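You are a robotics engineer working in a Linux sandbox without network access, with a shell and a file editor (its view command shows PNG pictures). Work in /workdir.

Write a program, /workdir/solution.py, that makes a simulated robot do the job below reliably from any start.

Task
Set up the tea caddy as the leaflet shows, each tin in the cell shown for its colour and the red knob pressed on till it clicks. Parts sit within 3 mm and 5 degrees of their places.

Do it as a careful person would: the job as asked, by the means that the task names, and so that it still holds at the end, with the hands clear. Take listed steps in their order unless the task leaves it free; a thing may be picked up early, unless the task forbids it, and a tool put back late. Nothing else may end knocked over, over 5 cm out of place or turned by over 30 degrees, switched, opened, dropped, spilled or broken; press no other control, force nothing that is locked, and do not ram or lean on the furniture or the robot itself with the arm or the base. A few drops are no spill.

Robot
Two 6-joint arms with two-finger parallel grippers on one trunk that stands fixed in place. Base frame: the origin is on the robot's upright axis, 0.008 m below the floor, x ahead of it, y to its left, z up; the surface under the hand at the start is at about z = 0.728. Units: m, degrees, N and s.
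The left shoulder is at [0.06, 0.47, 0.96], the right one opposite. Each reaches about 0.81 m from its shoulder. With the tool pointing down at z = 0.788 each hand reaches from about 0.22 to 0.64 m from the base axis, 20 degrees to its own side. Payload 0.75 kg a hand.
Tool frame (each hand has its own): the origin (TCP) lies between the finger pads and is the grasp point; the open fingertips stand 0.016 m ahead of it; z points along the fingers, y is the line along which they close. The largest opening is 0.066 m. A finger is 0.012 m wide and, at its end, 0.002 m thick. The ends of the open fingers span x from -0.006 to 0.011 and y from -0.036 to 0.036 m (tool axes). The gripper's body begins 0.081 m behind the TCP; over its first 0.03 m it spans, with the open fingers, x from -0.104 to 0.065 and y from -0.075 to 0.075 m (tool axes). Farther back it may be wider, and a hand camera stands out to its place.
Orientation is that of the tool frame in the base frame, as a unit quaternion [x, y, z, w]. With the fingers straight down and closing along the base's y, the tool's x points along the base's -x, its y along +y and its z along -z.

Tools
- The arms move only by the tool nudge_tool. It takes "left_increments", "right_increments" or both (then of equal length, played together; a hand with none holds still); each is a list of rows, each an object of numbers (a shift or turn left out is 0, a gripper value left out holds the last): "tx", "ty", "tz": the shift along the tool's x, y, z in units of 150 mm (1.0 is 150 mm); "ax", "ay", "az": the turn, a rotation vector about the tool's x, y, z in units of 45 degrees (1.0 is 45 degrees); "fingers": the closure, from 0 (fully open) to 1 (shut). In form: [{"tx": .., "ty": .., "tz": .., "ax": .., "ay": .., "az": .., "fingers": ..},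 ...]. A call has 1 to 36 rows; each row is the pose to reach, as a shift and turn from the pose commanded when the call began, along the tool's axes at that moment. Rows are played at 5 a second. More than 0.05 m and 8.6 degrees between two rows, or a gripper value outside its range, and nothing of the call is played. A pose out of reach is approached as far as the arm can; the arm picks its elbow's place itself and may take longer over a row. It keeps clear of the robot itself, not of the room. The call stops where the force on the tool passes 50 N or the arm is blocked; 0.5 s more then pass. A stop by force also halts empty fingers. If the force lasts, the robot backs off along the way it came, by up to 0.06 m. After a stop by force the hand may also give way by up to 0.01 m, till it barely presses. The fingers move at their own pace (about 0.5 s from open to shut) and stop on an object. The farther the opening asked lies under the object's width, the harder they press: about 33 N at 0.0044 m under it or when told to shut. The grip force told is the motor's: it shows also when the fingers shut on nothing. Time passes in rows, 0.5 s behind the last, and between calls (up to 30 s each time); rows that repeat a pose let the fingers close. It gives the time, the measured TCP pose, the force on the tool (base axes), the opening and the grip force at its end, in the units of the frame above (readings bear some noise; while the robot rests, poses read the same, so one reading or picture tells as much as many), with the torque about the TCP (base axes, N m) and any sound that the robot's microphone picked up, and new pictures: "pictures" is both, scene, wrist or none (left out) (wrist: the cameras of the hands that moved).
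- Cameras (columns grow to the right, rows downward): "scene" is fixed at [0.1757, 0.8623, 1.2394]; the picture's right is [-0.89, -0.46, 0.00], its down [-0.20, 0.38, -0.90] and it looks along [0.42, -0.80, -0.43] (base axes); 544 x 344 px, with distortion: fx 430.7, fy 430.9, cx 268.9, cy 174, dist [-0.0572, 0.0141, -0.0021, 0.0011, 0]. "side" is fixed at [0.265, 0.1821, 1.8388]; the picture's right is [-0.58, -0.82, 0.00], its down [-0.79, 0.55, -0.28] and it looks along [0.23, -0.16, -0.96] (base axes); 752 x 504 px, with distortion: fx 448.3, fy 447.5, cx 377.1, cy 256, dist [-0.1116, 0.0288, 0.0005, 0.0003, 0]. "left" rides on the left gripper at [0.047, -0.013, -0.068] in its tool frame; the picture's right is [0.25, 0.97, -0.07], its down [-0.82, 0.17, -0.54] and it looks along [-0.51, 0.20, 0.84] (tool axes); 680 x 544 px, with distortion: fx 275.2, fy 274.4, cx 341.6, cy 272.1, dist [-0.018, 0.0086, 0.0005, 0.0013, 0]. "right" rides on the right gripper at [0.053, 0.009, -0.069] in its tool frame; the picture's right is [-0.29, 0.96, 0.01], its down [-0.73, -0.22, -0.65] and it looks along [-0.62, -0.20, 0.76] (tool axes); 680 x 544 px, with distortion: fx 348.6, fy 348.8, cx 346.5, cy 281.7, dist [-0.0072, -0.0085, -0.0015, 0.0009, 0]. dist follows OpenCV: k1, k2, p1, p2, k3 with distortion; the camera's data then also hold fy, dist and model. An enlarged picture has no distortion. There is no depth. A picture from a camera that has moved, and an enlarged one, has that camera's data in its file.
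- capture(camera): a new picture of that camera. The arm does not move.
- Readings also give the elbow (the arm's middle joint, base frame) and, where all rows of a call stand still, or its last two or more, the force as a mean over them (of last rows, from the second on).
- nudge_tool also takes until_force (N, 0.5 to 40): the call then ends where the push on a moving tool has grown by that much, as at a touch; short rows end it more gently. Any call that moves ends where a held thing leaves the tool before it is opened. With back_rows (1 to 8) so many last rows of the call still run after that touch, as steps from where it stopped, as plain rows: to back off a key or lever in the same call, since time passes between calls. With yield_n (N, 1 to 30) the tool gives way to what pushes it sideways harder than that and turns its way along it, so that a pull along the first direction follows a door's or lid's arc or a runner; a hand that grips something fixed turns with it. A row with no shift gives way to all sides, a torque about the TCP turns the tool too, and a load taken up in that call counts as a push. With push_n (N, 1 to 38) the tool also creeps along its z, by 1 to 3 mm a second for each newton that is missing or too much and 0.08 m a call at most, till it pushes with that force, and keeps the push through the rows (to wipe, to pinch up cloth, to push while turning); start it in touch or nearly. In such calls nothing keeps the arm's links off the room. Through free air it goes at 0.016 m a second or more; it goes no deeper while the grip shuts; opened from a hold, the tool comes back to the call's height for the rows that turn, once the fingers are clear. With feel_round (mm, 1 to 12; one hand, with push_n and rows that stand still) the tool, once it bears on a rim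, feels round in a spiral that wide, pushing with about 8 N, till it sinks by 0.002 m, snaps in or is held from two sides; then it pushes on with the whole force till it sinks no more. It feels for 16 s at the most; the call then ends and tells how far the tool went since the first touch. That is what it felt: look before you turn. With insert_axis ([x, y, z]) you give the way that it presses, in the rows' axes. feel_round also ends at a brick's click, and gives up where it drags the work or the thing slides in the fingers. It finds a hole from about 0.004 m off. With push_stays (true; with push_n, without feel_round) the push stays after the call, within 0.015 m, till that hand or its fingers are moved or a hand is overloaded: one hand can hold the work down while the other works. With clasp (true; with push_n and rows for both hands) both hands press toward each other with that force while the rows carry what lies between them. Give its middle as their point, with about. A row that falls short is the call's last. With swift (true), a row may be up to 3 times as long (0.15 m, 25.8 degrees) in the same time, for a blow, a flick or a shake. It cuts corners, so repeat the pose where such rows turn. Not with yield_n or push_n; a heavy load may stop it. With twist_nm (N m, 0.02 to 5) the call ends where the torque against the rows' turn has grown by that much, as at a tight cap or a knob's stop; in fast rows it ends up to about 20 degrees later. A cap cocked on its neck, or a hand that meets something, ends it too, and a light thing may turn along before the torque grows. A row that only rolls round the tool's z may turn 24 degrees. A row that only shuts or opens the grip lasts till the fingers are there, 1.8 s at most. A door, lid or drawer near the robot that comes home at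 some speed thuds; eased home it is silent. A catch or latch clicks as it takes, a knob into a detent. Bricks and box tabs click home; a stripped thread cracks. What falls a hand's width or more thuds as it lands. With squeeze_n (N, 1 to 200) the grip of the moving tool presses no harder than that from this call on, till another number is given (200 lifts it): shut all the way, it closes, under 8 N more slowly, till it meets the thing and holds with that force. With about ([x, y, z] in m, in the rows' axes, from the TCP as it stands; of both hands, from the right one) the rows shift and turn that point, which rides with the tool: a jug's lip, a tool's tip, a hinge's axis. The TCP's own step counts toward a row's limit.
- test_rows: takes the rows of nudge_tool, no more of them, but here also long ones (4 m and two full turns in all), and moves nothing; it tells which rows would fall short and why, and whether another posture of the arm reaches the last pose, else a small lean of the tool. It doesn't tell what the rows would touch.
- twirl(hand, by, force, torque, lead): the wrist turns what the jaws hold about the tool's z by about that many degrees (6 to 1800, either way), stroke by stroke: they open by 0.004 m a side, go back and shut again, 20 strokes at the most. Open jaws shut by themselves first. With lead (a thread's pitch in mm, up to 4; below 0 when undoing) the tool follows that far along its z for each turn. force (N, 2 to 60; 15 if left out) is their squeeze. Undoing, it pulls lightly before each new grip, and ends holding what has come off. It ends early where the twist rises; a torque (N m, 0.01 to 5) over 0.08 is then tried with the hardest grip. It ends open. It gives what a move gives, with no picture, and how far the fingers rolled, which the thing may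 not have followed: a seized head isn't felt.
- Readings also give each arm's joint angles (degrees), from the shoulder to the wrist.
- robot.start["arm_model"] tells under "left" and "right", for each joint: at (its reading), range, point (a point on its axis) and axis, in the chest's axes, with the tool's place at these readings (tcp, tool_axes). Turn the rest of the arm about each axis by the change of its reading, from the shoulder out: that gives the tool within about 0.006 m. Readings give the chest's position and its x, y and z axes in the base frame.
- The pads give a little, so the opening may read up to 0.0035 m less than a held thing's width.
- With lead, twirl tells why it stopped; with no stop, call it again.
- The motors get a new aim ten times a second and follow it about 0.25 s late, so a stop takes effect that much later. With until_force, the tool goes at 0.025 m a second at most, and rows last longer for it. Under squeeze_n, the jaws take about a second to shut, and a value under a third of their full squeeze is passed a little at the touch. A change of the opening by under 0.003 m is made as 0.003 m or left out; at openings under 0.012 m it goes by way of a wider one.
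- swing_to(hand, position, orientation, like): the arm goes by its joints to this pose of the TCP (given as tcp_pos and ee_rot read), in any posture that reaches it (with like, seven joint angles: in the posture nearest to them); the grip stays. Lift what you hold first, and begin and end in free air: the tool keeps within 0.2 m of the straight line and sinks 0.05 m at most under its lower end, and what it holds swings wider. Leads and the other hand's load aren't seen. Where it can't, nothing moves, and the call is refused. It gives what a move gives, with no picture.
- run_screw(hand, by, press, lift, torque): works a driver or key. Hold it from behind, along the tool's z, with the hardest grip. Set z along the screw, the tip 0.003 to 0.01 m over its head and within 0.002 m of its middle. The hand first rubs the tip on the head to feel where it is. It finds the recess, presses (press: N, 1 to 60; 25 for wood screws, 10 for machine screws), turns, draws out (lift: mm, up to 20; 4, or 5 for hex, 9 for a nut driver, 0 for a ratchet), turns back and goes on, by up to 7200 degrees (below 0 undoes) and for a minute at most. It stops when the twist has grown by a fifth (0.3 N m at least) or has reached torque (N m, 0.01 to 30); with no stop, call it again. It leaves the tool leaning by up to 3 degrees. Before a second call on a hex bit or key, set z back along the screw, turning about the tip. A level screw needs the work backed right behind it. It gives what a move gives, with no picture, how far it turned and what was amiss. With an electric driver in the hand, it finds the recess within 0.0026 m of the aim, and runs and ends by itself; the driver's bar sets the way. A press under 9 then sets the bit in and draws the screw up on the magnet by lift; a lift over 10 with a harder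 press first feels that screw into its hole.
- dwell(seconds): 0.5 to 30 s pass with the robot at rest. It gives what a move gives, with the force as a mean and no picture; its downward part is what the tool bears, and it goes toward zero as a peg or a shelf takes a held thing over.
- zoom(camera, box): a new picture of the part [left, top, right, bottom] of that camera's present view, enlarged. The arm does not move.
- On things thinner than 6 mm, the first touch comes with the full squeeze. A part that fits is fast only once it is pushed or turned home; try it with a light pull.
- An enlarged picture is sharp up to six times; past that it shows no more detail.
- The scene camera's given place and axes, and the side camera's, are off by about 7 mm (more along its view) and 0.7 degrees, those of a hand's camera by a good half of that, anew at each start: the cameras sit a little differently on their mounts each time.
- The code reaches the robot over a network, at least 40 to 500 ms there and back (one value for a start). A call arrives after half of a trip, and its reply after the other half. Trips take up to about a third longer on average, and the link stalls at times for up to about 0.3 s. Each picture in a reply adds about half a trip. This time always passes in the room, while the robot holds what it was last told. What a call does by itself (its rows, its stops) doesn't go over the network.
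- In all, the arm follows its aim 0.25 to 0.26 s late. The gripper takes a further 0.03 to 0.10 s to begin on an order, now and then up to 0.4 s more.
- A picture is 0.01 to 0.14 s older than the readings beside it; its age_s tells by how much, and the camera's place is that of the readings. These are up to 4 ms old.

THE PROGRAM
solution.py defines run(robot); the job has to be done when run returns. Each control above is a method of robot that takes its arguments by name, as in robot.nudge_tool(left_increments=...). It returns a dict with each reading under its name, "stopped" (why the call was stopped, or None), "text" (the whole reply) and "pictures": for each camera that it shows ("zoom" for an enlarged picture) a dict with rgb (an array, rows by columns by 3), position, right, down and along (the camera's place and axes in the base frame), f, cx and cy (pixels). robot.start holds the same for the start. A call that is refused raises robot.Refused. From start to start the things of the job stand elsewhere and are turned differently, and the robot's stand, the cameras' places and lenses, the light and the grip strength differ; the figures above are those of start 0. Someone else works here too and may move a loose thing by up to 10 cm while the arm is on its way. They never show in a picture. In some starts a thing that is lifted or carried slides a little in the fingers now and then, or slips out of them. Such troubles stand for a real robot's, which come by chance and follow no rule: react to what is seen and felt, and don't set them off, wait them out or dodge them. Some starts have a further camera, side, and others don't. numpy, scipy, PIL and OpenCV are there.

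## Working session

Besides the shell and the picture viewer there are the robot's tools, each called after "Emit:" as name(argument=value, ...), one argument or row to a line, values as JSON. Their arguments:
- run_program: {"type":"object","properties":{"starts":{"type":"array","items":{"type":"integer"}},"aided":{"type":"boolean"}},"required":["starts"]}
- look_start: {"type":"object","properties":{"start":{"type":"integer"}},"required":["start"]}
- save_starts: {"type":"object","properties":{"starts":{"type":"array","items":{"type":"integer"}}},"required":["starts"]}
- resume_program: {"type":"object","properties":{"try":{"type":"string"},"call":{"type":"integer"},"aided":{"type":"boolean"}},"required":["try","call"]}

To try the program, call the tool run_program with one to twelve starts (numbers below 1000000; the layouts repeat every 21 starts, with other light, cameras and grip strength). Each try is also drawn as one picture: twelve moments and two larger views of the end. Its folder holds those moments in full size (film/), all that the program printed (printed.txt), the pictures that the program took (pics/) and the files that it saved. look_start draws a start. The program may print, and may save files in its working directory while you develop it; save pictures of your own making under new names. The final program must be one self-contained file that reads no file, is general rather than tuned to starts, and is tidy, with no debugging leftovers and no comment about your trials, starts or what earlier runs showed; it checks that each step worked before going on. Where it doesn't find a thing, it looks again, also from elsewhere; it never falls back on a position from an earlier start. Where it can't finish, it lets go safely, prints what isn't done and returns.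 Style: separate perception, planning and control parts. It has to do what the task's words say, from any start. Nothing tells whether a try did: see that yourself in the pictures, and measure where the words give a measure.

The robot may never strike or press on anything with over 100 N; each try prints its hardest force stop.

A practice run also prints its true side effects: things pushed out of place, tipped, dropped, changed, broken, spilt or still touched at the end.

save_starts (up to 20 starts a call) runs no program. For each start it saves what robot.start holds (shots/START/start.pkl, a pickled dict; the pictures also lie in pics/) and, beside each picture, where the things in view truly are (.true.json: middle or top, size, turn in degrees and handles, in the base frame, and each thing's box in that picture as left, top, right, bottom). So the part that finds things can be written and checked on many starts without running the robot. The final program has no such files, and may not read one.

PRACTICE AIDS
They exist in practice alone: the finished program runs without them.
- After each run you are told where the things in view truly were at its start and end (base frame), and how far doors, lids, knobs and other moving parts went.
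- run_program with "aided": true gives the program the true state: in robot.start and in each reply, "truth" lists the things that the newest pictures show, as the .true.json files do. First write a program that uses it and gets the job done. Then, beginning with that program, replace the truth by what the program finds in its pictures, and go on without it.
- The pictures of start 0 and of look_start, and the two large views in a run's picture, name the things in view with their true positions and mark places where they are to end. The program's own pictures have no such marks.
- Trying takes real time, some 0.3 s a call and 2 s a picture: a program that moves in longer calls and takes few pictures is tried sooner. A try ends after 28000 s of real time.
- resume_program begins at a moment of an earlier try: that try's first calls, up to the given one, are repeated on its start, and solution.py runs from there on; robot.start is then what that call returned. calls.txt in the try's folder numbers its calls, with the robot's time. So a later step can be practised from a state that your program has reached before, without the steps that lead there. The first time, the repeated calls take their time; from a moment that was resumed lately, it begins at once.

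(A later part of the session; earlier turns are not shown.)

```bash
cd /workdir && cat src/h_planning2.py src/h_planning3.py src/i_control.py
```

```text
# Camera places (left arm; mirrored for the right), points looked at, the hand's roll and opening.
SURVEY = [((0.36, 0.42, 1.20), (0.50, 0.38), 0, 66), ((0.48, 0.34, 1.20), (0.62, 0.28), 70, 66),
          ((0.46, 0.24, 1.12), (0.60, 0.02), -50, 48), ((0.39, 0.14, 1.10), (0.62, 0.00), 30, 66),
          ((0.32, 0.08, 1.08), (0.62, 0.00), 80, 30), ((0.27, 0.22, 1.21), (0.48, 0.04), -10, 66),
          ((0.30, 0.30, 1.08), (0.62, 0.02), 0, 48)]


def caddy_places(planner, caddy):
    """Poses where both hands can work from above, with their costs and the loose things in the way."""
    world, places = planner.world, []
    small = [b for b in world.things if b.name == "knob" or b.name.endswith("tin")]
    rest = planner.obstacles(ignore=[caddy, *small])
    rest.floor = 0
    for x, y, yaw in itertools.product(np.arange(0.265, 0.34, 0.01), np.arange(-0.02, 0.07, 0.02), (-100, -90, -80)):
        ghost = Body("caddy", CADDY, "oak", pose(turn(Z * yaw * DEG), (x, y, world.table)), world.scale)
        gap = rest.gap([ghost], 50 * MM)
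        near = [b for b in small if ghost.distance(b.outside(b.shape.skin)).min() < 20 * MM]
        if gap > 8 * MM:
            places.append((((50 * MM - gap) / (20 * MM)) ** 2 + len(near) + ((y - 0.02) / 0.04) ** 2
                           + ((x - 0.29) / 0.04) ** 2 + abs(yaw + 90) / 20, ghost.T, near))
    return sorted(places, key=lambda place: place[0])


def plan_carry(planner, caddy):
    """Where to, how high and by which grips the caddy is carried."""
    goal = caddy_places(planner, caddy)[0][1]
    obstacles = planner.obstacles(ignore=[caddy])
    for height in np.arange(40, 131, 10) * MM:
        way = [shift(height * Z) @ between(caddy.T, goal, share) for share in np.linspace(0, 1, 12)]
        if obstacles.gap([Body("caddy", CADDY, "oak", T, caddy.scale) for T in way[1:-1]], 20 * MM) > 14 * MM:
            break
    grips = {}
    for arm in planner.arms:
        best = None
        for cost, grip in post_grips(caddy, -arm.chain.side):
            thickness = (POST if abs(grip[0, 1]) > 0.5 else 43.8) * MM * caddy.scale
            station = Station([caddy.T], 50 * MM * Z, min(thickness + 24 * MM, OPENING))
            stations = [station, Station([goal], station.way_out, station.width)]
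            joints = np.array([arm.chain.solve(T @ grip) for T in way])
            if np.abs(np.diff(joints, axis=0)).max() < 25 * DEG:
                plan = planner.choose(arm, caddy, [(cost, grip)], stations + [Station([T], 0 * Z, thickness) for T in way[::2]],
                                      best or 20.0)
                if plan:
                    best, grips[arm] = plan[0], (grip, station, thickness)
        if best is None:
            raise Trouble(f"the {arm.name} hand can't carry the caddy")
    return goal, height, grips


def post_grips(caddy, end):
    x = end * (LENGTH + POST / 2) * MM * caddy.scale
    return [((lean / 35) ** 2 + 0.3 * (azimuth % 180 == 0), pinch(np.array([x, 0, 118 * MM * caddy.scale]), azimuth, lean))
            for azimuth in (0, 90, 180, 270) for lean in range(-70, 71, 7)]


def grips_on(part):
    """The ways to hold a part, as pairs of a cost and the tool's pose in the part's frame."""
    top = part.shape.vertices[:, 2].max() * part.scale
    if part.shape in (TIN, KNOB):
        depth = (18 if part.shape is TIN else 11) * MM
        return [((lean / 35) ** 2, pinch((top - depth) * Z, 0, lean)) for lean in range(-84, 85, 7)]
    places = {SHORT: (-19, 19, -30, 30, -40, 40), LONG: (-19, 19, -30, 30), CARD: (0, -25, 25)}[part.shape]
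    return [(abs(x) / 40 + (lean / 30) ** 2 + 0.2 * (x * np.cos(azimuth * DEG) < 0),
             pinch(np.array([x * MM, 0, top - 14 * MM]), azimuth, lean))
            for x in places for azimuth in (0, 180) for lean in range(-56, 57, 8)]


def thickness_of(part):
    return {TIN: 2 * TIN_RADIUS, KNOB: 2 * KNOB_RADIUS, ROD: 2 * ROD_RADIUS, RACK: 12}.get(part.shape, PLATE) * MM * part.scale


def twins(part, T):
    """The poses in which a part looks the same as at T."""
    return spun(T, 24 if isinstance(part.shape, Turned) else 1 if part.shape is CARD else 2)


def source_of(part):
    rise, room = {LONG: (85, 10), TIN: (45, 22), KNOB: (45, 24), ROD: (45, 20)}.get(part.shape, (40, 16))
    room = 8 if part.parent else room
    return Station(twins(part, part.T), rise * MM * Z, min(thickness_of(part) + room * MM, OPENING))


class Move:
    """A planned pick and place."""

    def __init__(self, arm, part, stations, plan):
        self.arm, self.part, self.source, self.target = arm, part, stations[0], stations[-1]
        self.cost, self.grip, self.poses = plan


def plan_move(planner, arm, part, targets, bound=20.0):
    stations = [source_of(part), *targets]
    plan = planner.choose(arm, part, grips_on(part), stations, bound)
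    return plan and Move(arm, part, stations, plan)


def free_spots(planner, part, arms, avoid=()):
    """Places on the table that these arms reach and that leave room round the part, the best first."""
    world = planner.world
    grid = np.array([(x, y, world.table + 15 * MM) for x in np.arange(0.3, 0.63, 0.02) for y in np.arange(-0.5, 0.2, 0.02)])
    others = [b for b in [*world.things, *avoid] if b is not part and b.parent is None]
    room = np.min([np.linalg.norm((grid[:, None] - b.outside(b.shape.skin))[..., :2], axis=2).min(1) for b in others], axis=0)
    reach = np.max([np.linalg.norm((grid - arm.chain.shoulder)[:, :2], axis=1) for arm in arms], axis=0)
    cost = (np.maximum(0.1 - room, 0) / 0.03) ** 2 + (np.maximum(np.abs(reach - 0.46) - 0.08, 0) / 0.05) ** 2
    cost += np.linalg.norm(grid - part.p, axis=1) + 100 * (room < 0.045)
    while cost.min() < 100:
        spot = grid[np.argmin(cost)]
        yield shift((*spot[:2], world.table))
        cost += 100 * (np.linalg.norm(grid - spot, axis=1) < 0.05)


def plan_parking(planner, arm, part, arms, avoid=()):
    """A move that stands the part on a free spot."""
    for spot in itertools.islice(free_spots(planner, part, arms, avoid), 6):
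        move = plan_move(planner, arm, part, [Station(spun(spot), 45 * MM * Z, min(thickness_of(part) + 20 * MM, OPENING))], 9)
        if move:
            return move


def plan_access(planner, arm, part, arms, avoid=()):
    """A move that parks the part, or else one of the loose things that keep the hand from it."""
    small = [b for b in planner.world.things if b.shape in (TIN, KNOB) and b.parent is None and b is not part]
    lane = [Body("lane", TIN, "grey", shift(part.p + far * unit((arm.chain.shoulder - part.p) * (1, 1, 0))))
            for far in (0, 0.06, 0.12, 0.18)]
    move = plan_parking(planner, arm, part, arms, avoid)
    for other in sorted(small, key=lambda b: norm(b.p - lane[1].p))[:3]:
        move = move or plan_parking(planner, arm, other, [arm], [*avoid, *lane])
    if move is None:
        raise Trouble(f"the {arm.name} hand can't get at the {part.name}")
    return move


def plan_slide(planner, arm, rack, goal):
    """A grip on one of the rack's rails by which it can be slid to the goal."""
    grips = [((lean / 35) ** 2 + abs(y) / 100, pinch(np.array([x, y, 16]) * MM * rack.scale, azimuth, lean))
             for x in (-35, 35) for y in (-60, -20, 20, 60) for azimuth in (90, 270) for lean in range(-56, 57, 8)]
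    stations = [Station([T], 45 * MM * Z, 30 * MM, [b for b in planner.world.things if b.parent is rack and T is goal])
                for T in (rack.T, goal)]
    plan = planner.choose(arm, rack, grips, stations)
    if plan is None:
        raise Trouble("no grip on the rack")
    return Move(arm, rack, stations, plan)


def nearer_rack(planner, arm, rack, plate, target):
    """The nearest pose of the rack from which the hand can take this plate."""
    stand = rack.T
    for far in np.arange(0.02, 0.15, 0.01):
        goal = shift(far * unit((arm.chain.shoulder - plate.p) * (1, 1, 0))) @ stand
        rack.put(goal)
        move = plan_move(planner, arm, plate, [target], 8)
        easy = move and arm.chain.strain(shift(move.source.way_out) @ move.poses[0] @ move.grip) < 0.8
        rack.put(stand)
        if easy:
            return goal
    raise Trouble(f"no grip for the {plate.name}")


def rod_seat(caddy, out=0.0):
    """The rod's pose in the caddy when it is drawn out by so many nominal mm."""
    return pose(turn(-Y * np.pi / 2), np.array([LENGTH + POST + ROD_HEAD + out, 0, HOLE]) * MM * caddy.scale)


def plan_threading(planner, caddy, rod):
    """The right hand's move through the first post, and the left hand's from there through the second."""
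    left, right = planner.arms

    def grips(z, sign):
        return [(((lean - 22) / 15) ** 2, pinch(z * MM * rod.scale * Z, 0, side * (90 + sign * lean)))
                for side in (-1, 1) for lean in range(8, 44, 7)]

    def out(distance):
        return distance * MM * caddy.scale * caddy.T[:3, 0]

    width = thickness_of(rod) + 20 * MM
    for hold in (122, 140, 105):
        halfway = hold - ROD_HEAD + 28
        stations = [source_of(rod), Station(spun(caddy.T @ rod_seat(caddy, halfway)), out(ROD_LENGTH + 10 - halfway), width)]
        plan = planner.choose(right, rod, grips(hold, 1), stations)
        if plan:
            first = Move(right, rod, stations, plan)
            crowd = planner.ghost(right, first.poses[-1] @ first.grip, width).bodies
            stations = [Station(spun(caddy.T @ rod_seat(caddy)), out(halfway), width, crowd=crowd)]
            plan = planner.choose(left, rod, grips(ROD_LENGTH - 68, -1), stations)
            if plan:
                return first, Move(left, rod, stations, plan)
    raise Trouble("no grip for the rod")


def plan_touch(planner, arm, part, z, facing):
    """How the fingertips get onto the end face of a round part that lies at z and faces up or down its axis."""
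    point = (z * part.scale + facing * 2.2) * MM * Z
    grips = [((lean / 20) ** 2, pinch(point, 0, 90 - 90 * facing + lean)) for lean in range(-40, 41, 10)]
    stations = [Station(spun(part.T), facing * 35 * MM * part.T[:3, 2], 8 * MM)]
    plan = planner.choose(arm, part, grips, stations)
    if plan is None:
        raise Trouble(f"the {arm.name} hand can't press on the {part.name}")
    return Move(arm, part, stations, plan)


# =============================================================================
# Control: moving soft joints that have friction
# =============================================================================

FRICTION = np.array([0.24, 0.6, 0.36, 0.12, 0.04, 0.25]) * DEG   # how far a joint trails its aim
DROOP = np.array([0, 2.3, 1.7, 0, 0, 0]) * DEG                   # per metre of the weight's lever
FINEST = np.array([0.05, 0.07, 0.1, 0.1, 0, 0.15]) * DEG         # smaller corrections are left out
STIFFNESS = np.array([43, 265, 227, 78, 37, 10.4])                # N m per radian
LEARNING = np.array([0.5, 0.6, 0.5, 0.3, 0.2, 0.3])
MOST_ROWS = 36


class Stopped(Trouble):
    """The robot ended a move early."""


def row_between(A, B):
    step = difference(A, B) / np.repeat([0.15, 45 * DEG], 3)
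    return dict(zip(("tx", "ty", "tz", "ax", "ay", "az"), map(float, step)))


class Arm(Limb):
    """A limb with its motors' aim, and the leads of that aim at which each joint starts to move."""

    def __init__(self, name, start):
        chain = Chain(name, start)
        super().__init__(chain, chain.read(start), start[name + "_gripper_width"])
        self.name, self.held = name, None
        self.aim, self.heading = self.neutral(self.q), np.zeros(6)
        self.leads = {sign: sign * FRICTION for sign in (-1, 1)}

    def neutral(self, q):
        return q - DROOP * self.chain.levers(q)

    def slack_aim(self):
        return self.neutral(self.q) + (self.leads[1] + self.leads[-1]) / 2

    def pressing_aim(self, force, point=PINCH, q=None):
        """The aim at which the tool, with the joints at q, presses with this force."""
        q = self.q if q is None else q
        bend = self.chain.jacobian(q + self.chain.error(q), point)[:3].T @ force / STIFFNESS
        slack = (self.leads[1] - self.leads[-1]) / 2
        return self.neutral(q) + self.leads[-1] + slack + bend + np.clip(2 * bend, -slack, slack)

    def adopt_trim(self):
        self.trim = inverse(self.chain.forward(self.q + self.chain.error(self.q))) @ self.tool.local

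    def line(self, goal, step=6 * MM):
        """Joint readings along the straight way to the goal."""
        way = difference(self.tool.T, goal)
        rows = int(max(norm(way[:3]) / step, norm(way[3:]) / (4 * DEG))) + 1
        poses = [between(self.tool.T, goal, k / rows) @ inverse(self.trim) for k in range(1, rows + 1)]
        if self.chain.strain(poses[-1]) > 1.25:
            raise Trouble(f"the {self.name} hand can't reach its place")
        return [self.chain.readings_for(T) for T in poses]

    def aims_for(self, path):
        """The motors' aims that draw the joints along a path of readings; the first takes up the slack."""
        aims, aim, resting = [], self.aim, self.q
        self.heading = np.zeros(6)
        for q in path:
            moves = np.abs(q - resting) > FINEST
            lead = np.where(q > resting, self.leads[1], self.leads[-1])
            if not aims:
                aims.append(np.where(moves & ((q > resting) != (aim > self.neutral(resting) + lead)),
                                     self.neutral(resting) + lead, aim))
            self.heading = np.where(moves, np.sign(q - resting), self.heading)
            aim, resting = np.where(moves, self.neutral(q) + lead, aim), np.where(moves, q, resting)
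            aims.append(aim)
        return aims

    def learn(self):
        """After a move through free air, correct the leads by those that the joints needed."""
        expected = np.where(self.heading > 0, self.leads[1], self.leads[-1])
        surprise = np.clip(self.aim - self.neutral(self.q) - expected, -DEG, DEG) * np.abs(self.heading) * LEARNING
        for sign in (-1, 1):
            self.leads[sign] = self.leads[sign] + surprise * np.where(self.heading == sign, 1, [0.4] * 3 + [1] * 3)
        width = np.clip(self.leads[1] - self.leads[-1], FRICTION, 3.5 * FRICTION)
        middle = np.clip((self.leads[1] + self.leads[-1]) / 2, -2 * DEG, 2 * DEG)
        self.leads = {sign: middle + sign * width / 2 for sign in (-1, 1)}


class Rig:
    """Both arms, and all the calls that move them."""

    def __init__(self, robot):
        self.robot, self.reply = robot, robot.start
        self.arms = self.left, self.right = [Arm(name, robot.start) for name in ("left", "right")]

    def other(self, arm):
        return self.right if arm is self.left else self.left

    def _read(self, reply):
        self.reply = reply
        for arm in self.arms:
            arm.q, arm.width = arm.chain.read(reply), reply[arm.name + "_gripper_width"]
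            arm.place()

    def reset_aim(self, arm, aim=None):
        """Give the arm an absolute aim, so that later rows count from a known pose."""
        aim = arm.slack_aim() if aim is None else aim
        T = arm.chain.forward(aim)
        self._read(self.robot.swing_to(hand=arm.name, position=T[:3, 3].tolist(),
                                       orientation=Rotation.from_matrix(T[:3, :3]).as_quat().tolist(),
                                       like=list(map(float, self.reply[arm.name + "_joint angles"]))))
        arm.aim = aim

    def play(self, aims, widths=None, **options):
        """Send each arm's aims as rows, with the fingers' opening where one is given."""
        count = max(map(len, aims.values()))
        for first in range(0, count, MOST_ROWS):
            rows = {}
            for arm, path in aims.items():
                part = [path[min(k, len(path) - 1)] for k in range(first, min(first + MOST_ROWS, count))]
                grip = {"fingers": float(np.clip(1 - widths[arm] / OPENING, 0, 1))} if arm in (widths or {}) else {}
                origin, arm.aim = arm.chain.forward(arm.aim), part[-1]
                rows[arm.name + "_increments"] = [{**row_between(origin, arm.chain.forward(q)), **grip} for q in part]
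            self._read(self.robot.nudge_tool(**rows, **options))
            why = self.reply["stopped"] or ("out of reach" in self.reply["text"] and "a pose was out of reach")
            if why:
                for arm in aims:
                    self.reset_aim(arm)
                raise Stopped(why)

    def follow(self, paths, widths=None):
        """Move through free air along paths of joint readings."""
        self.play({arm: arm.aims_for(path) for arm, path in paths.items()}, widths)
        for arm in paths:
            arm.learn()

    def settle(self, arm, goal, within=1.2 * MM, points=PINCH, step=6 * MM, tries=6):
        """Go straight to the goal, and correct until the given points of the tool are there."""
        for _ in range(tries):
            if np.linalg.norm(apply(goal, points) - apply(arm.tool.T, points), axis=-1).max() < within and \
                    norm(difference(goal, arm.tool.T)[3:]) < 0.8 * DEG:
                return
            self.follow({arm: arm.line(goal, step)})

    def feed(self, arm, goal, way, point=PINCH, force=3.0, stride=12 * MM):
        """Advance along `way` to the goal in growing steps, pressing with the force (N) on whatever blocks.

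        Returns the distance that is left.
        """
        def miss():
            return apply(goal, point) - apply(arm.tool.T, point)

        step, stalls, aside = 4 * MM, 0, np.zeros(3)
        while miss() @ way > MM and stalls < 2:
            before = miss() @ way
            aimed = max(before - step, 0)
            self.play({arm: arm.aims_for(arm.line(shift(aside - aimed * way) @ goal, 5 * MM))})
            left = miss() @ way
            if left - aimed < min(2.5 * MM, max(0.6 * (before - aimed), MM)):
                step, stalls = min(1.5 * step, stride), 0
                aside = np.clip(aside + 0.35 * (miss() - left * way), -2 * MM, 2 * MM)
            else:
                self.play({arm: [arm.pressing_aim(force * (1 + stalls / 2) * way, point)] * 2})
                step, stalls = 3 * MM, stalls + 1 + (aimed == 0) if before - miss() @ way < 1.5 * MM else 0
        return miss() @ way

    def grip(self, widths):
        self.play({arm: [arm.aim] * 2 for arm in widths}, widths)

    def relax(self, *arms):
        """Stop pressing: bring the aim back to where the joints stand."""
        self.ease({arm: arm.slack_aim() for arm in arms})

    def ease(self, aims):
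        rows = int(max(np.abs(aim - arm.aim).max() for arm, aim in aims.items()) / DEG) + 2
        self.play({arm: list(np.linspace(arm.aim, aim, rows + 1)[1:]) for arm, aim in aims.items()})
```

```bash
cd /workdir && cat src/j_job.py dev/live.py
```

```text
# =============================================================================
# The job
# =============================================================================

STANDING = spreads((3, 3, 1), (0.3, 0.3, 1))
STANDING_ROUND = spreads((3, 3, 1), (0.3, 0.3, 0))
SLOTTED = spreads((2.5, 1.5, 1.5), (1.5, 0.5, 1))
IN_HAND = spreads((2, 0.4, 2), (1.2, 2.5, 1))
RESTING = {TIN: STANDING_ROUND, KNOB: STANDING_ROUND, ROD: spreads(3, (1, 1, 0))}
SEATED = spreads((0.8, 0.6, 2.5), (0.5, 1.5, 0.4))
THREADED = spreads((0.4, 0.4, 3), (0.08, 0.08, 0))
PUSHED = spreads((2, 2, 0.2), (0.02, 0.02, 0.8))


class Job:
    def __init__(self, robot):
        self.rig, self.world = Rig(robot), World()
        self.left, self.right = self.arms = self.rig.arms
        self.eyes = Eyes(robot, self.world, self.arms)
        self.planner = Planner(self.world, self.arms)

    # ---- moving about ----

    def travel(self, arm, goal, width=None, make_way=True):
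        path, other = self.planner.route(arm, goal, width), self.rig.other(arm)
        if path is None and make_way and not other.held:
            self.retire(other, make_way=False)
            path = self.planner.route(arm, goal, width)
        if path is None:
            raise Trouble(f"no free way for the {arm.name} hand")
        arm.trim = pose()
        self.rig.follow({arm: path}, None if width is None else {arm: width})

    def look_from(self, arm, eye, target, roll=0, width=OPENING, make_way=True):
        """Aim the camera at a spot on the table; places are those for the left arm, mirrored for the right."""
        mirror = np.array([1, arm.chain.side, 1])
        T = self.planner.gaze(arm.chain, mirror * eye, mirror * (*target, self.world.table), roll * arm.chain.side)
        self.travel(arm, T, width, make_way)

    def retire(self, arm, make_way=True):
        self.look_from(arm, (0.30, 0.36, 1.13), (0.42, 0.25), 0, None, make_way)

    def watch(self, arm, points, distance, elevation, crowd=(), ignore=()):
        for T in itertools.islice(self.planner.viewpoints(arm, points, distance, elevation, crowd, ignore), 12):
            if self.planner.route(arm, T, OPENING) is not None:
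                return self.travel(arm, T, OPENING)
        raise Trouble(f"no viewpoint for the {arm.name} camera")

    # ---- getting to know the scene ----

    def survey(self):
        world, shots = self.world, []
        for arm in self.arms:
            self.rig.reset_aim(arm)
        for arm in sorted(self.arms, key=lambda a: -a.tool.p[2]):
            self.retire(arm)
        for arm in self.arms:
            for eye, target, roll, width in SURVEY:
                self.look_from(arm, eye, target, roll, width * MM)
                shots.append(self.eyes.shot(arm))
            self.retire(arm)
            calibrate_mount(arm.chain, shots[-len(SURVEY):])
        for shot in shots:
            shot.refresh()
        self.understand(shots)

    def understand(self, shots):
        world = self.world
        self.caddy = world.add("caddy", CADDY, "oak", find_caddy(shots, world))
        calibration = Calibration([arm.chain for arm in self.arms], self.caddy)
        waiting = shots
        for spread in (spreads(14, 3), spreads(6, 1.5)):
            waiting = [shot for shot in waiting if not calibration.add(shot, spread)]
            calibration.solve()
            for shot in shots:
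                shot.refresh()
        for arm in self.arms:
            arm.place()
        world.table = world.floor = self.caddy.p[2]
        world.scale = self.caddy.scale
        find_things(self, shots)

    # ---- taking and leaving parts ----

    def in_hand(self, arm):
        return spread_about(arm.held, arm.tool.T @ shift(PINCH), IN_HAND)

    def confirm(self, arm, part, spread):
        if self.eyes.track(self.eyes.views(arm), {part: spread}):
            raise Trouble(f"the {part.name} isn't where it was")

    def reach_for(self, arm, part, grip, station, spread):
        self.travel(arm, shift(station.way_out) @ part.T @ grip, station.width)
        self.confirm(arm, part, spread)
        self.rig.settle(arm, shift(station.way_out) @ part.T @ grip, 3 * MM)
        self.rig.settle(arm, part.T @ grip, 2 * MM)
        self.confirm(arm, part, 0.4 * spread)
        self.rig.settle(arm, part.T @ grip, 1.2 * MM)

    def check_hold(self, arm, part, thickness):
        if not max(thickness - 5 * MM, 1.2 * MM) < arm.width < thickness + 4 * MM:
            raise Trouble(f"the {arm.name} hand doesn't hold the {part.name}")

    def take(self, arm, part, grip, thickness):
        self.rig.grip({arm: 0})
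        self.check_hold(arm, part, thickness)
        off = difference(pose(), inverse(arm.tool.T) @ part.T @ grip) * (1, 0, 1, 0, 1, 0)
        part.put(arm.tool.T @ twist(off) @ inverse(grip), arm.tool)
        arm.held = part

    def lift(self, arm, way):
        self.rig.follow({arm: arm.line(shift(way) @ arm.tool.T, 8 * MM)})

    def let_go(self, arm, width, onto=None):
        if arm.held:
            self.rig.relax(arm)
            arm.held.put(arm.held.T, onto)
        arm.held = None
        self.rig.grip({arm: width})
        self.rig.reset_aim(arm, arm.aim)

    def pick(self, move):
        arm, part = move.arm, move.part
        part.put(move.poses[0], part.parent)
        self.reach_for(arm, part, move.grip, move.source, RESTING.get(part.shape, SLOTTED))
        self.take(arm, part, move.grip, thickness_of(part))
        self.lift(arm, move.source.way_out)
        self.check_hold(arm, part, thickness_of(part))

    def park(self, move):
        """Stand a tin or the knob on a free spot."""
        arm, part = move.arm, move.part
        self.pick(move)
        self.travel(arm, shift(move.target.way_out) @ move.poses[-1] @ inverse(part.local))
        self.check_hold(arm, part, thickness_of(part))
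        self.confirm(arm, part, self.in_hand(arm))
        goal = move.poses[-1] @ inverse(part.local)
        self.rig.settle(arm, shift(6 * MM * Z) @ goal, 3 * MM)
        self.rig.feed(arm, shift(-2 * MM * Z) @ goal, -Z, force=2.0)
        self.let_go(arm, move.target.width)
        part.put(shift((*part.p[:2], self.world.table)))
        self.lift(arm, move.target.way_out)
        self.confirm(arm, part, STANDING_ROUND)

    def slide_rack(self, goal):
        arm, rack = self.left, self.world.named("rack")
        move = plan_slide(self.planner, arm, rack, goal)
        self.reach_for(arm, rack, move.grip, move.source, STANDING)
        self.take(arm, rack, move.grip, thickness_of(rack))
        self.rig.play({arm: arm.aims_for(arm.line(goal @ inverse(rack.local), 3 * MM))})
        self.let_go(arm, move.target.width)
        rack.put(pose(turn(Z * yaw_of(rack.T)), (*rack.p[:2], goal[2, 3])))
        self.lift(arm, move.target.way_out)
        self.confirm(arm, rack, STANDING)

    # ---- bringing the caddy within reach ----

    def carry_caddy(self):
        caddy, rig = self.caddy, self.rig
        goal, height, grips = plan_carry(self.planner, caddy)
        for arm, (grip, station, _) in grips.items():
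            self.reach_for(arm, caddy, grip, station, STANDING)
        rig.grip({arm: 0 for arm in self.arms})
        for arm, (_, _, thickness) in grips.items():
            self.check_hold(arm, caddy, thickness)
        holds = {arm: inverse(caddy.T) @ arm.tool.T for arm in self.arms}
        stops = [shift(height * Z) @ caddy.T] * 2 + [shift(height * Z) @ goal, shift(8 * MM * Z) @ goal]
        for T in stops:
            rows = int(norm(T[:3, 3] - caddy.p) / (12 * MM)) + 1
            rig.follow({arm: [arm.chain.readings_for(between(caddy.T, T, k / rows) @ hold @ inverse(arm.trim))
                              for k in range(1, rows + 1)] for arm, hold in holds.items()})
            caddy.put(T)
        for arm in self.arms:
            arm.leads = {sign: sign * FRICTION for sign in (-1, 1)}
        rig.play({arm: arm.aims_for(arm.line(shift(-2 * MM * Z) @ goal @ hold, 3 * MM)) for arm, hold in holds.items()})
        caddy.put(goal)
        for arm, (_, station, _) in grips.items():
            self.let_go(arm, station.width)
            self.lift(arm, station.way_out)
        self.eyes.track(self.eyes.views(self.left) + self.eyes.views(self.right), {caddy: STANDING})

    # ---- dividers, card and tins ----

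    def seat(self, x, y, quarter_turns=0, z=FLOOR):
        return pose(turn(Z * quarter_turns * np.pi / 2), np.array([x, y, z]) * MM * self.world.scale)

    def align(self, arm, focus):
        """Measure where the held part and the caddy are, with both cameras."""
        self.check_hold(arm, arm.held, thickness_of(arm.held))
        views = self.eyes.views(arm) + self.eyes.views(self.rig.other(arm), focus)
        lost = self.eyes.track(views, {arm.held: self.in_hand(arm), self.caddy: PUSHED})
        if lost:
            raise Trouble(f"lost sight of the {lost[0].name}")

    def bring_over(self, move, focus):
        """Fetch a part and hold it over its place, with the other hand's camera on the focus points."""
        arm, target = move.arm, move.target
        self.pick(move)
        self.travel(arm, shift(target.way_out) @ move.poses[-1] @ inverse(move.part.local))
        crowd = arm.bodies + self.planner.ghost(arm, move.poses[-1] @ move.grip, target.width).bodies
        self.watch(self.rig.other(arm), focus, 0.24, 35, crowd, [move.part])

    def leave_seated(self, move, seat, spread):
        """Let go, back off and return how far the part sits from its seat, in the seat's axes."""
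        arm, part = move.arm, move.part
        self.let_go(arm, move.target.width, self.caddy)
        self.lift(arm, 45 * MM * Z)
        part.local = seat
        views = self.eyes.views(arm) + self.eyes.views(self.rig.other(arm), part.outside(part.shape.vertices))
        if self.eyes.track(views, {part: spread, self.caddy: PUSHED}):
            raise Trouble(f"the {part.name} isn't in its place")
        return difference(seat, part.local)

    def insert(self, arm, seat, out, depth, lead, focus, slack=3 * MM):
        """Guide the held part's leading points into an opening that lies `depth` from its seat along `out`."""
        part, caddy, rig = arm.held, self.caddy, self.rig

        def goal(back):
            return caddy.T @ shift(back * out) @ seat @ inverse(part.local)

        self.align(arm, focus)
        for _ in range(6):
            rig.settle(arm, goal(depth + 7 * MM), 2.5 * MM, apply(part.local, lead))
            self.align(arm, focus)
            rig.settle(arm, goal(depth + 2.5 * MM), 1.1 * MM, apply(part.local, lead))
            if rig.feed(arm, goal(-0.5 * MM), -caddy.T[:3, :3] @ out, apply(part.local, lead).mean(0)) < slack:
                return
        raise Trouble(f"the {part.name} doesn't go in")

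    def slot_in(self, part, seat):
        """Lower a divider or the card into its grooves."""
        arm, caddy = self.left, self.caddy
        depth = RIM * MM * caddy.scale - seat[2, 3]
        hover = ((POST_TOP if part.shape is LONG else RIM) * caddy.scale + 12) * MM
        target = Station(twins(part, caddy.T @ seat), hover * Z, thickness_of(part) + 8 * MM)
        move = plan_move(self.planner, arm, part, [target], 10)
        if move is None:
            self.slide_rack(nearer_rack(self.planner, arm, self.world.named("rack"), part, target))
            move = plan_move(self.planner, arm, part, [target])
        seat = inverse(caddy.T) @ move.poses[-1]
        foot = np.outer((-1, 0, 1), X) * part.shape.vertices[:, 0].max() * part.scale
        focus = apply(move.poses[-1], np.vstack([foot + (depth + rise * MM) * Z for rise in (3, 25)]))
        self.bring_over(move, focus)
        self.insert(arm, seat, Z, depth, foot, focus)
        off = self.leave_seated(move, seat, SEATED)
        if apply(twist(off), foot)[:, 2].max() > 2.5 * MM:
            raise Trouble(f"the {part.name} isn't down")

    def stand_in(self, tin, seat):
        """Stand a tin in the middle of its cell."""
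        arm, caddy, rig = self.right, self.caddy, self.rig
        target = Station(spun(caddy.T @ seat), (TIN_HEIGHT * tin.scale + 20) * MM * Z, thickness_of(tin) + 8 * MM)
        for bound in (4, 8, 12, 20, 20):
            move = plan_move(self.planner, arm, tin, [target], bound)
            if move:
                break
            self.park(plan_access(self.planner, arm, tin, [arm]))
        else:
            raise Trouble(f"no grip for the {tin.name}")
        seat = inverse(caddy.T) @ move.poses[-1]
        focus = apply(move.poses[-1], corners((-18, -18, 55), (18, 18, TIN_HEIGHT)) * MM * tin.scale)
        self.bring_over(move, focus)

        def goal(rise):
            return shift(rise * Z) @ caddy.T @ seat @ inverse(tin.local)

        self.align(arm, focus)
        for rise in (target.way_out[2] - 5 * MM, RIM * MM, 7 * MM):
            rig.settle(arm, goal(rise), 2.5 * MM, tin.local[:3, 3])
        self.align(arm, focus)
        for within in (0.9, 1.0, 1.2, 1.4, 1.6):
            rig.settle(arm, goal(3.5 * MM), within * MM, tin.local[:3, 3])
            rig.feed(arm, goal(-MM), -Z, tin.local[:3, 3], force=1.5)
            if norm(difference(caddy.T @ seat, tin.T)[:2]) < (within + 0.2) * MM:
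                break
        off = self.leave_seated(move, seat, spreads((2, 2, 0.5), (0.2, 0.2, 0)))
        if norm(off[:2]) > 2.2 * MM:
            raise Trouble(f"the {tin.name} stands off the middle of its cell")

    # ---- the handle ----

    def thread_rod(self):
        """The right hand leads the rod through its post; the left takes it over and leads it through the other."""
        caddy, rod, left, right = self.caddy, self.world.named("rod"), self.left, self.right
        first, second = plan_threading(self.planner, caddy, rod)
        tip = ROD_LENGTH * MM * rod.scale * Z[None]

        def before(face):
            return caddy.outside(corners((face + 3, -10, HOLE - 10), (face + 40, 10, HOLE + 10)) * MM)

        def lead_through(arm, seat, face):
            depth = face * MM * caddy.scale - apply(seat, tip)[0, 0]
            self.insert(arm, seat, X, depth, tip, before(face))

        seats = [inverse(caddy.T) @ move.poses[-1] for move in (first, second)]
        self.bring_over(first, before(LENGTH + POST))
        lead_through(right, seats[0], LENGTH + POST)
        spin = pose(turn(Z * yaw_of(inverse(seats[0]) @ seats[1])))
        rod.local = rod.local @ spin
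        above = Station([rod.T], -45 * MM * (rod.T @ second.grip)[:3, 2], second.target.width)
        self.reach_for(left, rod, second.grip, above, self.in_hand(right))
        self.take(left, rod, second.grip, thickness_of(rod))
        self.rig.relax(right)
        right.held = None
        self.let_go(right, first.target.width)
        self.lift(right, -45 * MM * right.tool.T[:3, 2])
        crowd = left.bodies + self.planner.ghost(left, second.poses[-1] @ second.grip).bodies
        self.watch(right, before(-LENGTH), 0.24, 35, crowd, [rod])
        lead_through(left, seats[1], -LENGTH)
        self.leave_seated(second, seats[1], THREADED)

    def touch(self, move):
        """Put the fingertips on a part's end face."""
        arm, part = move.arm, move.part
        grip = inverse(part.T) @ move.poses[0] @ move.grip
        self.travel(arm, shift(move.source.way_out) @ part.T @ grip, OPENING)
        self.eyes.track(self.eyes.views(arm), {part: THREADED, self.caddy: PUSHED})
        self.rig.grip({arm: move.source.width})
        self.rig.settle(arm, shift(0.1 * move.source.way_out) @ part.T @ grip, 1.5 * MM)

    def fit_knob(self):
        caddy, rig, left, right = self.caddy, self.rig, self.left, self.right
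        knob, rod = self.world.named("knob"), self.world.named("rod")
        on_stub = shift((ROD_LENGTH - ROD_STUB) * MM * rod.scale * Z)
        target = Station(spun(rod.T @ on_stub), 50 * MM * rod.T[:3, 2], thickness_of(knob) + 16 * MM)
        for bound in (3, 6, 10, 20):
            move = plan_move(self.planner, left, knob, [target], bound)
            if move:
                break
            self.park(plan_access(self.planner, right, knob, self.arms))
        else:
            raise Trouble("no grip for the knob")
        seat = inverse(rod.T) @ move.poses[-1]
        focus = apply(move.poses[-1], corners((-14, -14, 2), (14, 14, 50)) * MM)
        self.bring_over(move, focus)

        def goal(back):
            return rod.T @ shift(back * Z) @ seat @ inverse(knob.local)

        self.align(left, focus)
        rig.settle(left, goal(32 * MM), 2 * MM, knob.local[:3, 3])
        self.align(left, focus)
        self.touch(plan_touch(self.planner, right, rod, 0, -1))
        self.press_knob(seat)
from hooks import *
for n in ['survey','carry_caddy','slot_in','stand_in','park','slide_rack','watch','thread_rod','fit_knob','touch','take','let_go']: announce(n)
ORDER='orange purple white black red green yellow teal'.split()
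def run(robot):
    P,job,step=begin(robot); S=robot.start
    def full():
        T={}
        for c in('side','scene'):
            for t in P.capture(camera=c)['truth']: T[t['name']+str(t['centre'])]=t
        return dict(truth=list(T.values()))
    sol.find_caddy=lambda shots,w: tcaddy(S)
    def things(job,shots): F=full(); fill(job,F); pickle.dump((shots,F,S['pictures']),open('shots.pkl','wb'))
    sol.find_things=things
    def inst(f,part,*seat):
        s=job.seat(*seat)
        try: f(part,s)
        except Trouble as e:
            if part.parent is not job.caddy: raise
            print('!',e)
        d=inverse(s)@part.local; print(part.name[:5],G.n,v(d[:3,3]/MM),end='; ')
    steps=[job.survey,job.carry_caddy]+[lambda k=k:inst(job.slot_in,sorted([b for b in job.shorts if b.parent is not job.caddy],key=lambda b:b.p[0])[0],(1-k)*PITCH,0,1) for k in range(3)]
    steps+=[lambda:inst(job.slot_in,job.long,0,0),lambda:inst(job.slot_in,job.card,0,POCKET,0,POCKET_FLOOR)]
    steps+=[lambda k=k:inst(job.stand_in,job.tins[ORDER[k]],(k%4-1.5)*PITCH,(.5-k//4)*PITCH) for k in range(8)]
    def press_knob(self,seat):
        rig,left,right,knob,rod=self.rig,self.left,self.right,job.knob,job.rod
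        goal=lambda back: rod.T @ shift(back * Z) @ seat @ inverse(knob.local)
        self.eyes.track(self.eyes.views(left),{rod:THREADED,self.caddy:PUSHED,knob:.3*self.in_hand(left)})
        rig.settle(left,goal(15*MM),.9*MM,knob.local[:3,3])
        ax=rod.T[:3,2]; qs={left:left.line(goal(4*MM))[-1],right:right.line(shift(3.5*MM*ax)@right.tool.T)[-1]}; r0=right.tool.p.copy()
        for F in(0,2,4,7,10,14,18,22,26,30,34):
            rig.ease({left:left.pressing_aim(-F*ax,q=qs[left]),right:right.pressing_aim(F*ax,q=qs[right])})
            log('PRESS',F,v((knob.p-(rod.T@seat)[:3,3])/MM),v((right.tool.p-r0)/MM),rig.reply['text'][-1:])
            if G.pics and type(robot).__name__!='Mock': P.capture(camera='left')
        rig.relax(left,right); self.let_go(left,45*MM,rod)
        self.lift(left,.05*ax); self.lift(right,-.05*ax); self.retire(left); self.retire(right)
    Job.press_knob=press_knob
    steps+=[job.thread_rod,job.fit_knob]
    try:
        for k in range(step,len(steps)):
            steps[k](); job.rig._read(P.dwell(seconds=.5)); checkpoint(job,k+1)
    except Exception: log(traceback.format_exc()); print('FAIL',[f'{f.name}:{f.lineno}' for f in traceback.extract_tb(sys.exc_info()[2]) if 'sol.py' in f.filename] or traceback.format_exc()[-300:],repr(sys.exc_info()[1]))
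```

```bash
cd /workdir && cat dev/hooks.py dev/truthy.py dev/mock.py dev/mockall.sh dev/t14.py dev/t15.py dev/ed.py dev/lib.py mont.py
```

```text
import sys,pickle,glob,time,traceback,functools
import sol; from truthy import *
sys.path.insert(0,'/workdir'); from mont import mont
np.set_printoptions(suppress=True,linewidth=200,precision=1)
_l=open('/workdir/dev/lib.py').read(); exec(_l[_l.index('def draw'):])
class G: forces=[]; n=0; t=0; log=None; truth=None; pics=True; dump=True; job=None
def log(*a): print(f'{G.n} {G.t:.0f}s',*a,file=G.log,flush=True)
def v(x): return '['+' '.join(f'{k:.1f}' for k in x)+']'
U=spreads(1,1)
class Proxy:
    def __init__(s,r): s.r=r; s.start=r.start; s.Refused=r.Refused
    def __getattr__(s,k):
        if k.startswith('__'): raise AttributeError(k)
        def f(**kw):
            G.n+=1; r=getattr(s.r,k)(**kw); G.t=r.get('time',G.t)
            if r.get('truth'): G.truth=r['truth']
            odd={k:x for k,x in r.items() if not any(w in k for w in('left_','right_','allow a turn','chest','truth','pictures','text','time')) and x is not None}
            if odd and k in('nudge_tool','swing_to','dwell'): log('!!',odd)
            return r
        return f
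    def __reduce__(s): return (int,())
def wrapm(cls,name,after=None,before=None):
    f=getattr(cls,name)
    @functools.wraps(f)
    def g(self,*a,**k):
        c=before(self,*a,**k) if before else None
        r=f(self,*a,**k)
        if after: after(self,r,c,*a,**k)
        return r
    setattr(cls,name,g)
def a_play(rig,r,c,aims,widths=None,**k):
    who=[f.name for f in traceback.extract_stack()[:-2] if f.name not in('g','follow')][-1]
    for a in aims: G.forces.append((a.chain,a.q,a.aim,rig.reply[a.name+'_force'],rig.reply[a.name+'_wrist_torque']))
    for a in aims: log('   .',who,a.name[0],len(aims[a]),v(a.tool.p/MM),'over',v((a.chain.forward(a.aim)-a.chain.forward(a.neutral(a.q)))[:3,3]/MM),'w',round(a.width/MM,1),'F',v(rig.reply[a.name+'_force']))
wrapm(Rig,'play',a_play)
def a_settle(rig,r,n,arm,goal,within=0,points=PINCH,*a,**k): log('  settle',G.n-n,v(np.reshape(apply(arm.tool.T,points)-apply(goal,points),(-1,3)).mean(0)/MM),v(difference(goal,arm.tool.T)[3:]/DEG))
wrapm(Rig,'settle',a_settle,lambda *a,**k:G.n)
def a_feed(rig,r,n,arm,goal,way,point=PINCH,*a,**k): log('  feed',G.n-n,v((apply(arm.tool.T,point)-apply(goal,point))/MM))
wrapm(Rig,'feed',a_feed,lambda *a,**k:G.n)
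def a_fit(eyes,fit,c,views,loose,*a,**k):
    who=[f.name for f in traceback.extract_stack()[:-2] if f.name not in('g','track')][-1]
    log('  fit',who,*[f'| {f.name} {"%d %.2f"%fit.support(f) if f in loose else ""} {v(difference(s,f.local)/U)}' for f,s in zip(fit.frames,fit.starts)])
    if G.dump: pickle.dump((views,list(loose),eyes.world),open(f'dump_{G.n:04d}.pkl','wb'))
    if G.pics: mont([draw(x,fit) for x in views],min(len(views),3),f'fit_{G.n:04d}.jpg')
wrapm(Eyes,'fit',a_fit)
def announce(name):
    def before(job,*a,**k): log(name.upper(),*[x.name for x in a if hasattr(x,'name')])
    wrapm(Job,name,None,before)
def checkpoint(job,step):
    pickle.dump((job,step,G.n),open(f'ck_{G.t:.1f}_{G.n}.pkl','wb')); log('CHECKPOINT',step); pickle.dump(G.forces,open('forces.pkl','wb'))
def begin(robot):
    G.log=open('log.txt','w'); P=Proxy(robot); step=0
    if type(robot).__name__=='Mock': G.job=robot.job; G.job.rig.robot=P; G.n=0; return P,G.job,1
    if robot.start.get('time',1)>0:
        for f in sorted(glob.glob(f'/workdir/runs/*/ck_{robot.start["time"]:.1f}_*.pkl'))[::-1]:
            job,step,G.n=pickle.load(open(f,'rb'))
            if norm(np.subtract(job.rig.reply['left_tcp_pos'],robot.start['left_tcp_pos']))<.002: break
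        job.rig.robot=job.eyes.robot=P; job.world.trunk.shape=TRUNK
        for b in job.world.things:
            b.shape={'caddy':CADDY,'knob':KNOB,'rod':ROD,'card':CARD,'short divider':SHORT,'long divider':LONG,'rack':RACK,'rest':REST}.get(b.name,TIN)
    else: job=Job(P)
    G.job=job; return P,job,step
import sol; from sol import *
NAMES=dict(assam='red',rooibos='orange',chamomile='yellow',green='green',mint='teal',berry='purple',jasmine='white',chai='black')
def truth(r,n): return [t for t in r['truth'] if t['name']==n]
def tscale(S): return truth(S,'caddy handle')[0]['size'][2]/.329
def tcaddy(S):
    t=truth(S,'tea caddy')[0]; return pose(turn(Z*t['yaw']*DEG),[*t['centre'][:2],t['foot_top_z'][0]])@shift([0,-.005,0])
def fill(job,S):
    w=job.world; s=w.scale; job.shorts=[]; job.tins={}
    for t in S['truth']:
        n=t['name']; T=pose(turn(Z*t['yaw']*DEG),[*t['centre'][:2],t['foot_top_z'][0]])
        if 'tin' in n: c=NAMES[n.split()[0]]; job.tins[c]=w.add(c+' tin',TIN,c,T)
        if 'knob' in n: job.knob=w.add('knob',KNOB,'red',T)
        if 'short' in n: job.shorts.append(w.add(n,SHORT,'birch',T))
        if 'long' in n: job.long=w.add(n,LONG,'birch',T); w.add('rack',RACK,'grey',T@shift([0,-.04*s,-.008*s]))
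        if 'card' in n: job.card=w.add('card',CARD,'blue',T)
        if n=='caddy handle':
            a=(t['yaw']+90)%180+(0 if t['tilt']==90 else 7.5)
            job.rod=w.add('rod',ROD,'oak',pose(turn(Z*a*DEG)@turn(Y*t['tilt']*DEG),t['centre'])@shift([0,0,-ROD_LENGTH/2*MM*s]))
            w.add('rest',REST,'grey',pose(turn(Z*a*DEG),[*t['centre'][:2],w.table]))
    for b in job.shorts+[job.long,job.card]: b.put(b.T,w.named('rack'))
def offline(start):
    import pickle,json,glob
    S=pickle.load(open(f'/workdir/shots/{start}/start.pkl','rb')); tr={}
    for f in glob.glob(f'/workdir/shots/{start}/**/*.true.json',recursive=True):
        J=json.load(open(f))
        for t in (J if isinstance(J,list) else J['things']): tr[t['name']+str(t['centre'])]=t
    S['truth']=list(tr.values()); job=Job(type('R',(),dict(start=S))); w=job.world
    w.scale=tscale(S); job.caddy=w.add('caddy',CADDY,'oak',tcaddy(S)); w.table=w.floor=job.caddy.p[2]; fill(job,S); return job
import os,sys,time
os.makedirs('/tmp/mock'+sys.argv[1],exist_ok=True); os.chdir('/tmp/mock'+sys.argv[1])
import live; from hooks import *
Eyes.views=lambda *a,**k:[]; Eyes.track=lambda *a,**k:[]; live.checkpoint=lambda *a:0
class Mock:
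    class Refused(Exception): pass
    def __init__(s,st):
        s.job=offline(st); s.start=s.job.rig.reply; s.t=0
        s.cmd={a.name:a.chain.forward(a.aim) for a in s.job.arms}; s.w={a.name:.066 for a in s.job.arms}; s.q={a.name:a.q for a in s.job.arms}
    def reply(s):
        r=dict(stopped=None,text='',time=s.t)
        for a in s.job.arms:
            n=a.name; aim=a.chain.solve(s.cmd[n]); aim=aim+DROOP*a.chain.levers(aim); q=s.q[n]=np.clip(s.q[n],aim-FRICTION,aim+FRICTION); T=a.chain.forward(q)
            j=np.zeros(7); j[MOVING_JOINTS]=q*a.chain.signs/DEG
            r.update({n+'_joint angles':j,n+'_tcp_pos':T[:3,3],n+'_ee_rot':Rotation.from_matrix(T[:3,:3]).as_quat(),n+'_gripper_width':s.w[n],n+'_force':[0,0,0],n+'_wrist_torque':[0,0,0]})
        return r
    def dwell(s,seconds): return s.reply()
    def swing_to(s,hand,position,orientation,like): s.cmd[hand]=pose(Rotation.from_quat(orientation).as_matrix(),position); return s.reply()
    def nudge_tool(s,**k):
        for a in s.job.arms:
            rows=k.get(a.name+'_increments')
            if rows:
                Ts=[pose()]+[twist(np.array([r.get(c,0) for c in'tx ty tz ax ay az'.split()])*np.repeat([.15,45*DEG],3)) for r in rows]
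                for A,B in zip(Ts,Ts[1:]): d=difference(A,B); assert norm(d[:3])<.05 and norm(d[3:])<8.6*DEG,d
                s.cmd[a.name]=s.cmd[a.name]@Ts[-1]; n=len(rows)
                if 'fingers' in rows[-1]:
                    p=apply(a.tool.T,PINCH)[None]; near=[b for b in s.job.world.things if b.distance(p)[0]<.002]
                    s.w[a.name]=max([(1-rows[-1]['fingers'])*.066]+[(.01 if abs(a.tool.T[:3,1]@b.T[:3,0])>.5 else .044*b.scale) if b.shape is CADDY else thickness_of(b) for b in near[:1]])
        s.t+=n*.2+.8; return s.reply()
for st in map(int,sys.argv[1:]):
    t=time.time(); m=Mock(st); print('##',st,end=' '); live.run(m); print(f'sim {m.t:.0f}s calls {G.n} cpu {time.time()-t:.0f}s',flush=True)
cd /workdir/dev; python3 mock.py 0 1 2 3 4 5 6 7 8 9 > /tmp/m1.txt 2>&1 & python3 mock.py 10 11 12 13 14 15 16 17 18 19 > /tmp/m2.txt 2>&1; wait; cat /tmp/m1.txt /tmp/m2.txt | sed -E 's/([a-z ]{4,6} [0-9]+ \[[^]]*\]; )*([a-z ]{4,6} [0-9]+) \[[^]]*\];/\2/'
from t11 import *
def survey(st):
    shots,F,pics=pickle.load(open(f'/workdir/surveys/{st}.pkl','rb'))
    job=Job.__new__(Job); w=job.world=World(); w.scale=tscale(F); job.caddy=w.add('caddy',CADDY,'oak',tcaddy(F)); w.table=w.floor=job.caddy.p[2]; fill(job,F)
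    return shots,F,pics,w
if __name__=='__main__':
  D={}
  for f in sorted(glob.glob('/workdir/surveys/*.pkl')):
    st=os.path.basename(f)[:-4]; shots,F,pics,w=survey(st); views=[s.view for s in shots]
    for b in w.things:
        if b.parent is None: Fit([(x,c) for x in views for c in w.things if c.rides_on(b)],w.things,{b:spreads(4,(.2,.2,2))})
    for x in views:
        px=np.stack(np.meshgrid(np.arange(2,680,4),np.arange(2,544,4)),-1).reshape(-1,2); rays=x.rays(px); e=x.camera.p
        t,k=first_hits(e,e+rays,w.things+x.masks); rgb=cv2.blur(x.rgb,(3,3))[px[:,1],px[:,0]].astype(float)
        ft=np.c_[chroma(rgb),np.log(rgb.max(1)+6)]; g=e+rays*((w.table-e[2])/rays[:,2:]); ok=(rays[:,2]<0)&(g[:,0]>.25)&(g[:,0]<.72)&(abs(g[:,1])<.5)&(k<len(w.things))
        ref=np.median(ft[ok],0); ft-=ref; D.setdefault('ref',[]).append((st,ref[None])); D.setdefault('table',[]).append((st,ft[ok&(k<0)]))
        for i,b in enumerate(w.things):
            m=k==i
            if b.shape is TIN: m&=(e[2]+np.minimum(t,9)*rays[:,2]>b.at(0,0,84.8)[2])
            if m.sum()>4: D.setdefault(b.name,[]).append((st,ft[m]))
  np.set_printoptions(precision=2)
  for n,L in D.items():
    a=np.vstack([x for _,x in L]); print(f'{n:14}',np.median(a,0),np.percentile(a,8,0),np.percentile(a,92,0))
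from t14 import *
import copy
def test(st):
    shots,F,pics,tw=survey(st); t0=time.time(); chains=list({s.limb.chain.name:s.limb.chain for s in shots}.values()); was=[c.offsets.copy() for c in chains]
    for c in chains: c.offsets=c.sag=np.zeros(6)
    for s in shots: s.refresh()
    w=World(); tc=tw.named('caddy'); caddy=w.add('caddy',CADDY,'oak',pose(turn(-Z*np.pi/2))); asides=find_caddy(Search([s.view for s in shots],w),caddy)
    print('##',st,'guess',v(difference(tc.T,caddy.T)/U),'%.1fs'%(time.time()-t0),end=' ')
    cal=Calibration(chains,caddy)
    for A in (asides,[None]*14,[None]*14):
        for s,a in zip(shots,A): cal.add(s,a)
        cal.solve(); print(len(cal.sightings),end=' ')
        for s in shots: s.refresh()
    w.table=w.floor=caddy.p[2]; w.scale=caddy.scale
    print(v(difference(tc.T,caddy.T)/U),'%.3f %.3f'%(w.scale,tw.scale),'%.1fs'%(time.time()-t0))
    T=pose(turn(-Z*np.pi/2),(0,0,0))
    for b in tw.things[1:]: w.add(b.name,b.shape,b.colour,T).lost=True
    S=Search([s.view for s in shots],w); S.cover([caddy])
    plates=[b for s in(SHORT,LONG,CARD) for b in w.things if b.shape is s]
    find_plates(S,w.named('rack'),plates)
    for s in(ROD,TIN,KNOB,REST):
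        for b in w.things:
            if b.shape is s:
                if s is REST: b.put(next(S.votes(b,stances_of(b)[0][0]))); S.accept(b)
                else: S.locate(b)
    for b in w.things[1:]:
        e=min(norm(b.p-t.p) for t in tw.things if t.name==b.name)/MM
        if b.lost or e>6: print(b.name,'LOST' if b.lost else '%.0f'%e,end='; ')
    print('%.1fs'%(time.time()-t0),end=' ')
    R=[read_leaflet(s.view,w) for s in shots]; print({''.join(c[0] for c in r):R.count(r) for r in R if r},'%.1fs'%(time.time()-t0))
    return shots,w
if __name__=='__main__':
  for st in sys.argv[1:]: test(st)
def sub(f,a,b,n=1):
    f='/workdir/'+f; s=open(f).read(); assert a in s,(f,a); open(f,'w').write(s.replace(a,b) if n==0 else s.replace(a,b,n))
def cut(f,a,b,new=''):
    f='/workdir/'+f; s=open(f).read(); i=s.index(a); j=len(s) if b is None else s.index(b,i); open(f,'w').write(s[:i]+new+s[j:])
def app(f,s): open('/workdir/'+f,'a').write(s)
import glob,os,pickle,json,sys,time
for _f in sorted(glob.glob('/workdir/src/*.py')): exec(compile(open(_f).read(),_f,'exec'))
sys.path.insert(0,'/workdir')
from mont import mont
np.set_printoptions(suppress=True,linewidth=200,precision=3)
def draw(view,fit=None,bodies=None,scene=None,k=1,masks=False):
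    im=cv2.resize(view.rgb[...,::-1],None,fx=k,fy=k,interpolation=cv2.INTER_CUBIC).copy()
    es=[e for e in fit.edges if e.view is view] if fit else [Edges(view,b,scene or bodies) for b in bodies]
    for e in es:
        if not len(e): continue
        e.place()
        for i,p in enumerate(e.pixels):
            m=getattr(e,'matched',None)
            c=(255,0,255) if m is None else ((0,255,0) if e.outline[i] else (255,255,0)) if m[i] else ((0,0,255) if e.outline[i] else (255,0,0))
            a,b=((p+.5+s*1.5*e.tangent[i])*k-.5 for s in (-1,1))
            cv2.line(im,tuple((a*16).astype(int)),tuple((b*16).astype(int)),c,1,cv2.LINE_AA,4)
    if masks:
        for b in view.masks:
            for s in b.shape.solids:
                P=b.outside(s)
                for i,j in {tuple(sorted((t[a],t[a-1]))) for t in ConvexHull(s).simplices for a in range(3)}:
                    L=P[i]+np.linspace(0,1,30)[:,None]*(P[j]-P[i]); px=view.project(L); px=px[view.holds(px,-50)]
                    if len(px)>1: cv2.polylines(im,[(px*k).astype(np.int32)],False,(0,200,255),1)
    return im
import sys, cv2, numpy as np
def mont(ims, cols, out, w=None):
    ims=[cv2.imread(i) if isinstance(i,str) else i for i in ims]
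    if w: ims=[cv2.resize(i,(w,int(i.shape[0]*w/i.shape[1])),interpolation=cv2.INTER_AREA if w<i.shape[1] else cv2.INTER_CUBIC) for i in ims]
    H=max(i.shape[0] for i in ims); W=max(i.shape[1] for i in ims)
    rows=(len(ims)+cols-1)//cols
    M=np.zeros((rows*H,cols*W,3),np.uint8)
    for k,i in enumerate(ims):
        M[k//cols*H:k//cols*H+i.shape[0],k%cols*W:k%cols*W+i.shape[1]]=i
    cv2.imwrite(out,M)
if __name__=='__main__':
    mont(sys.argv[4:],int(sys.argv[2]),sys.argv[1],int(sys.argv[3]) or None)
```

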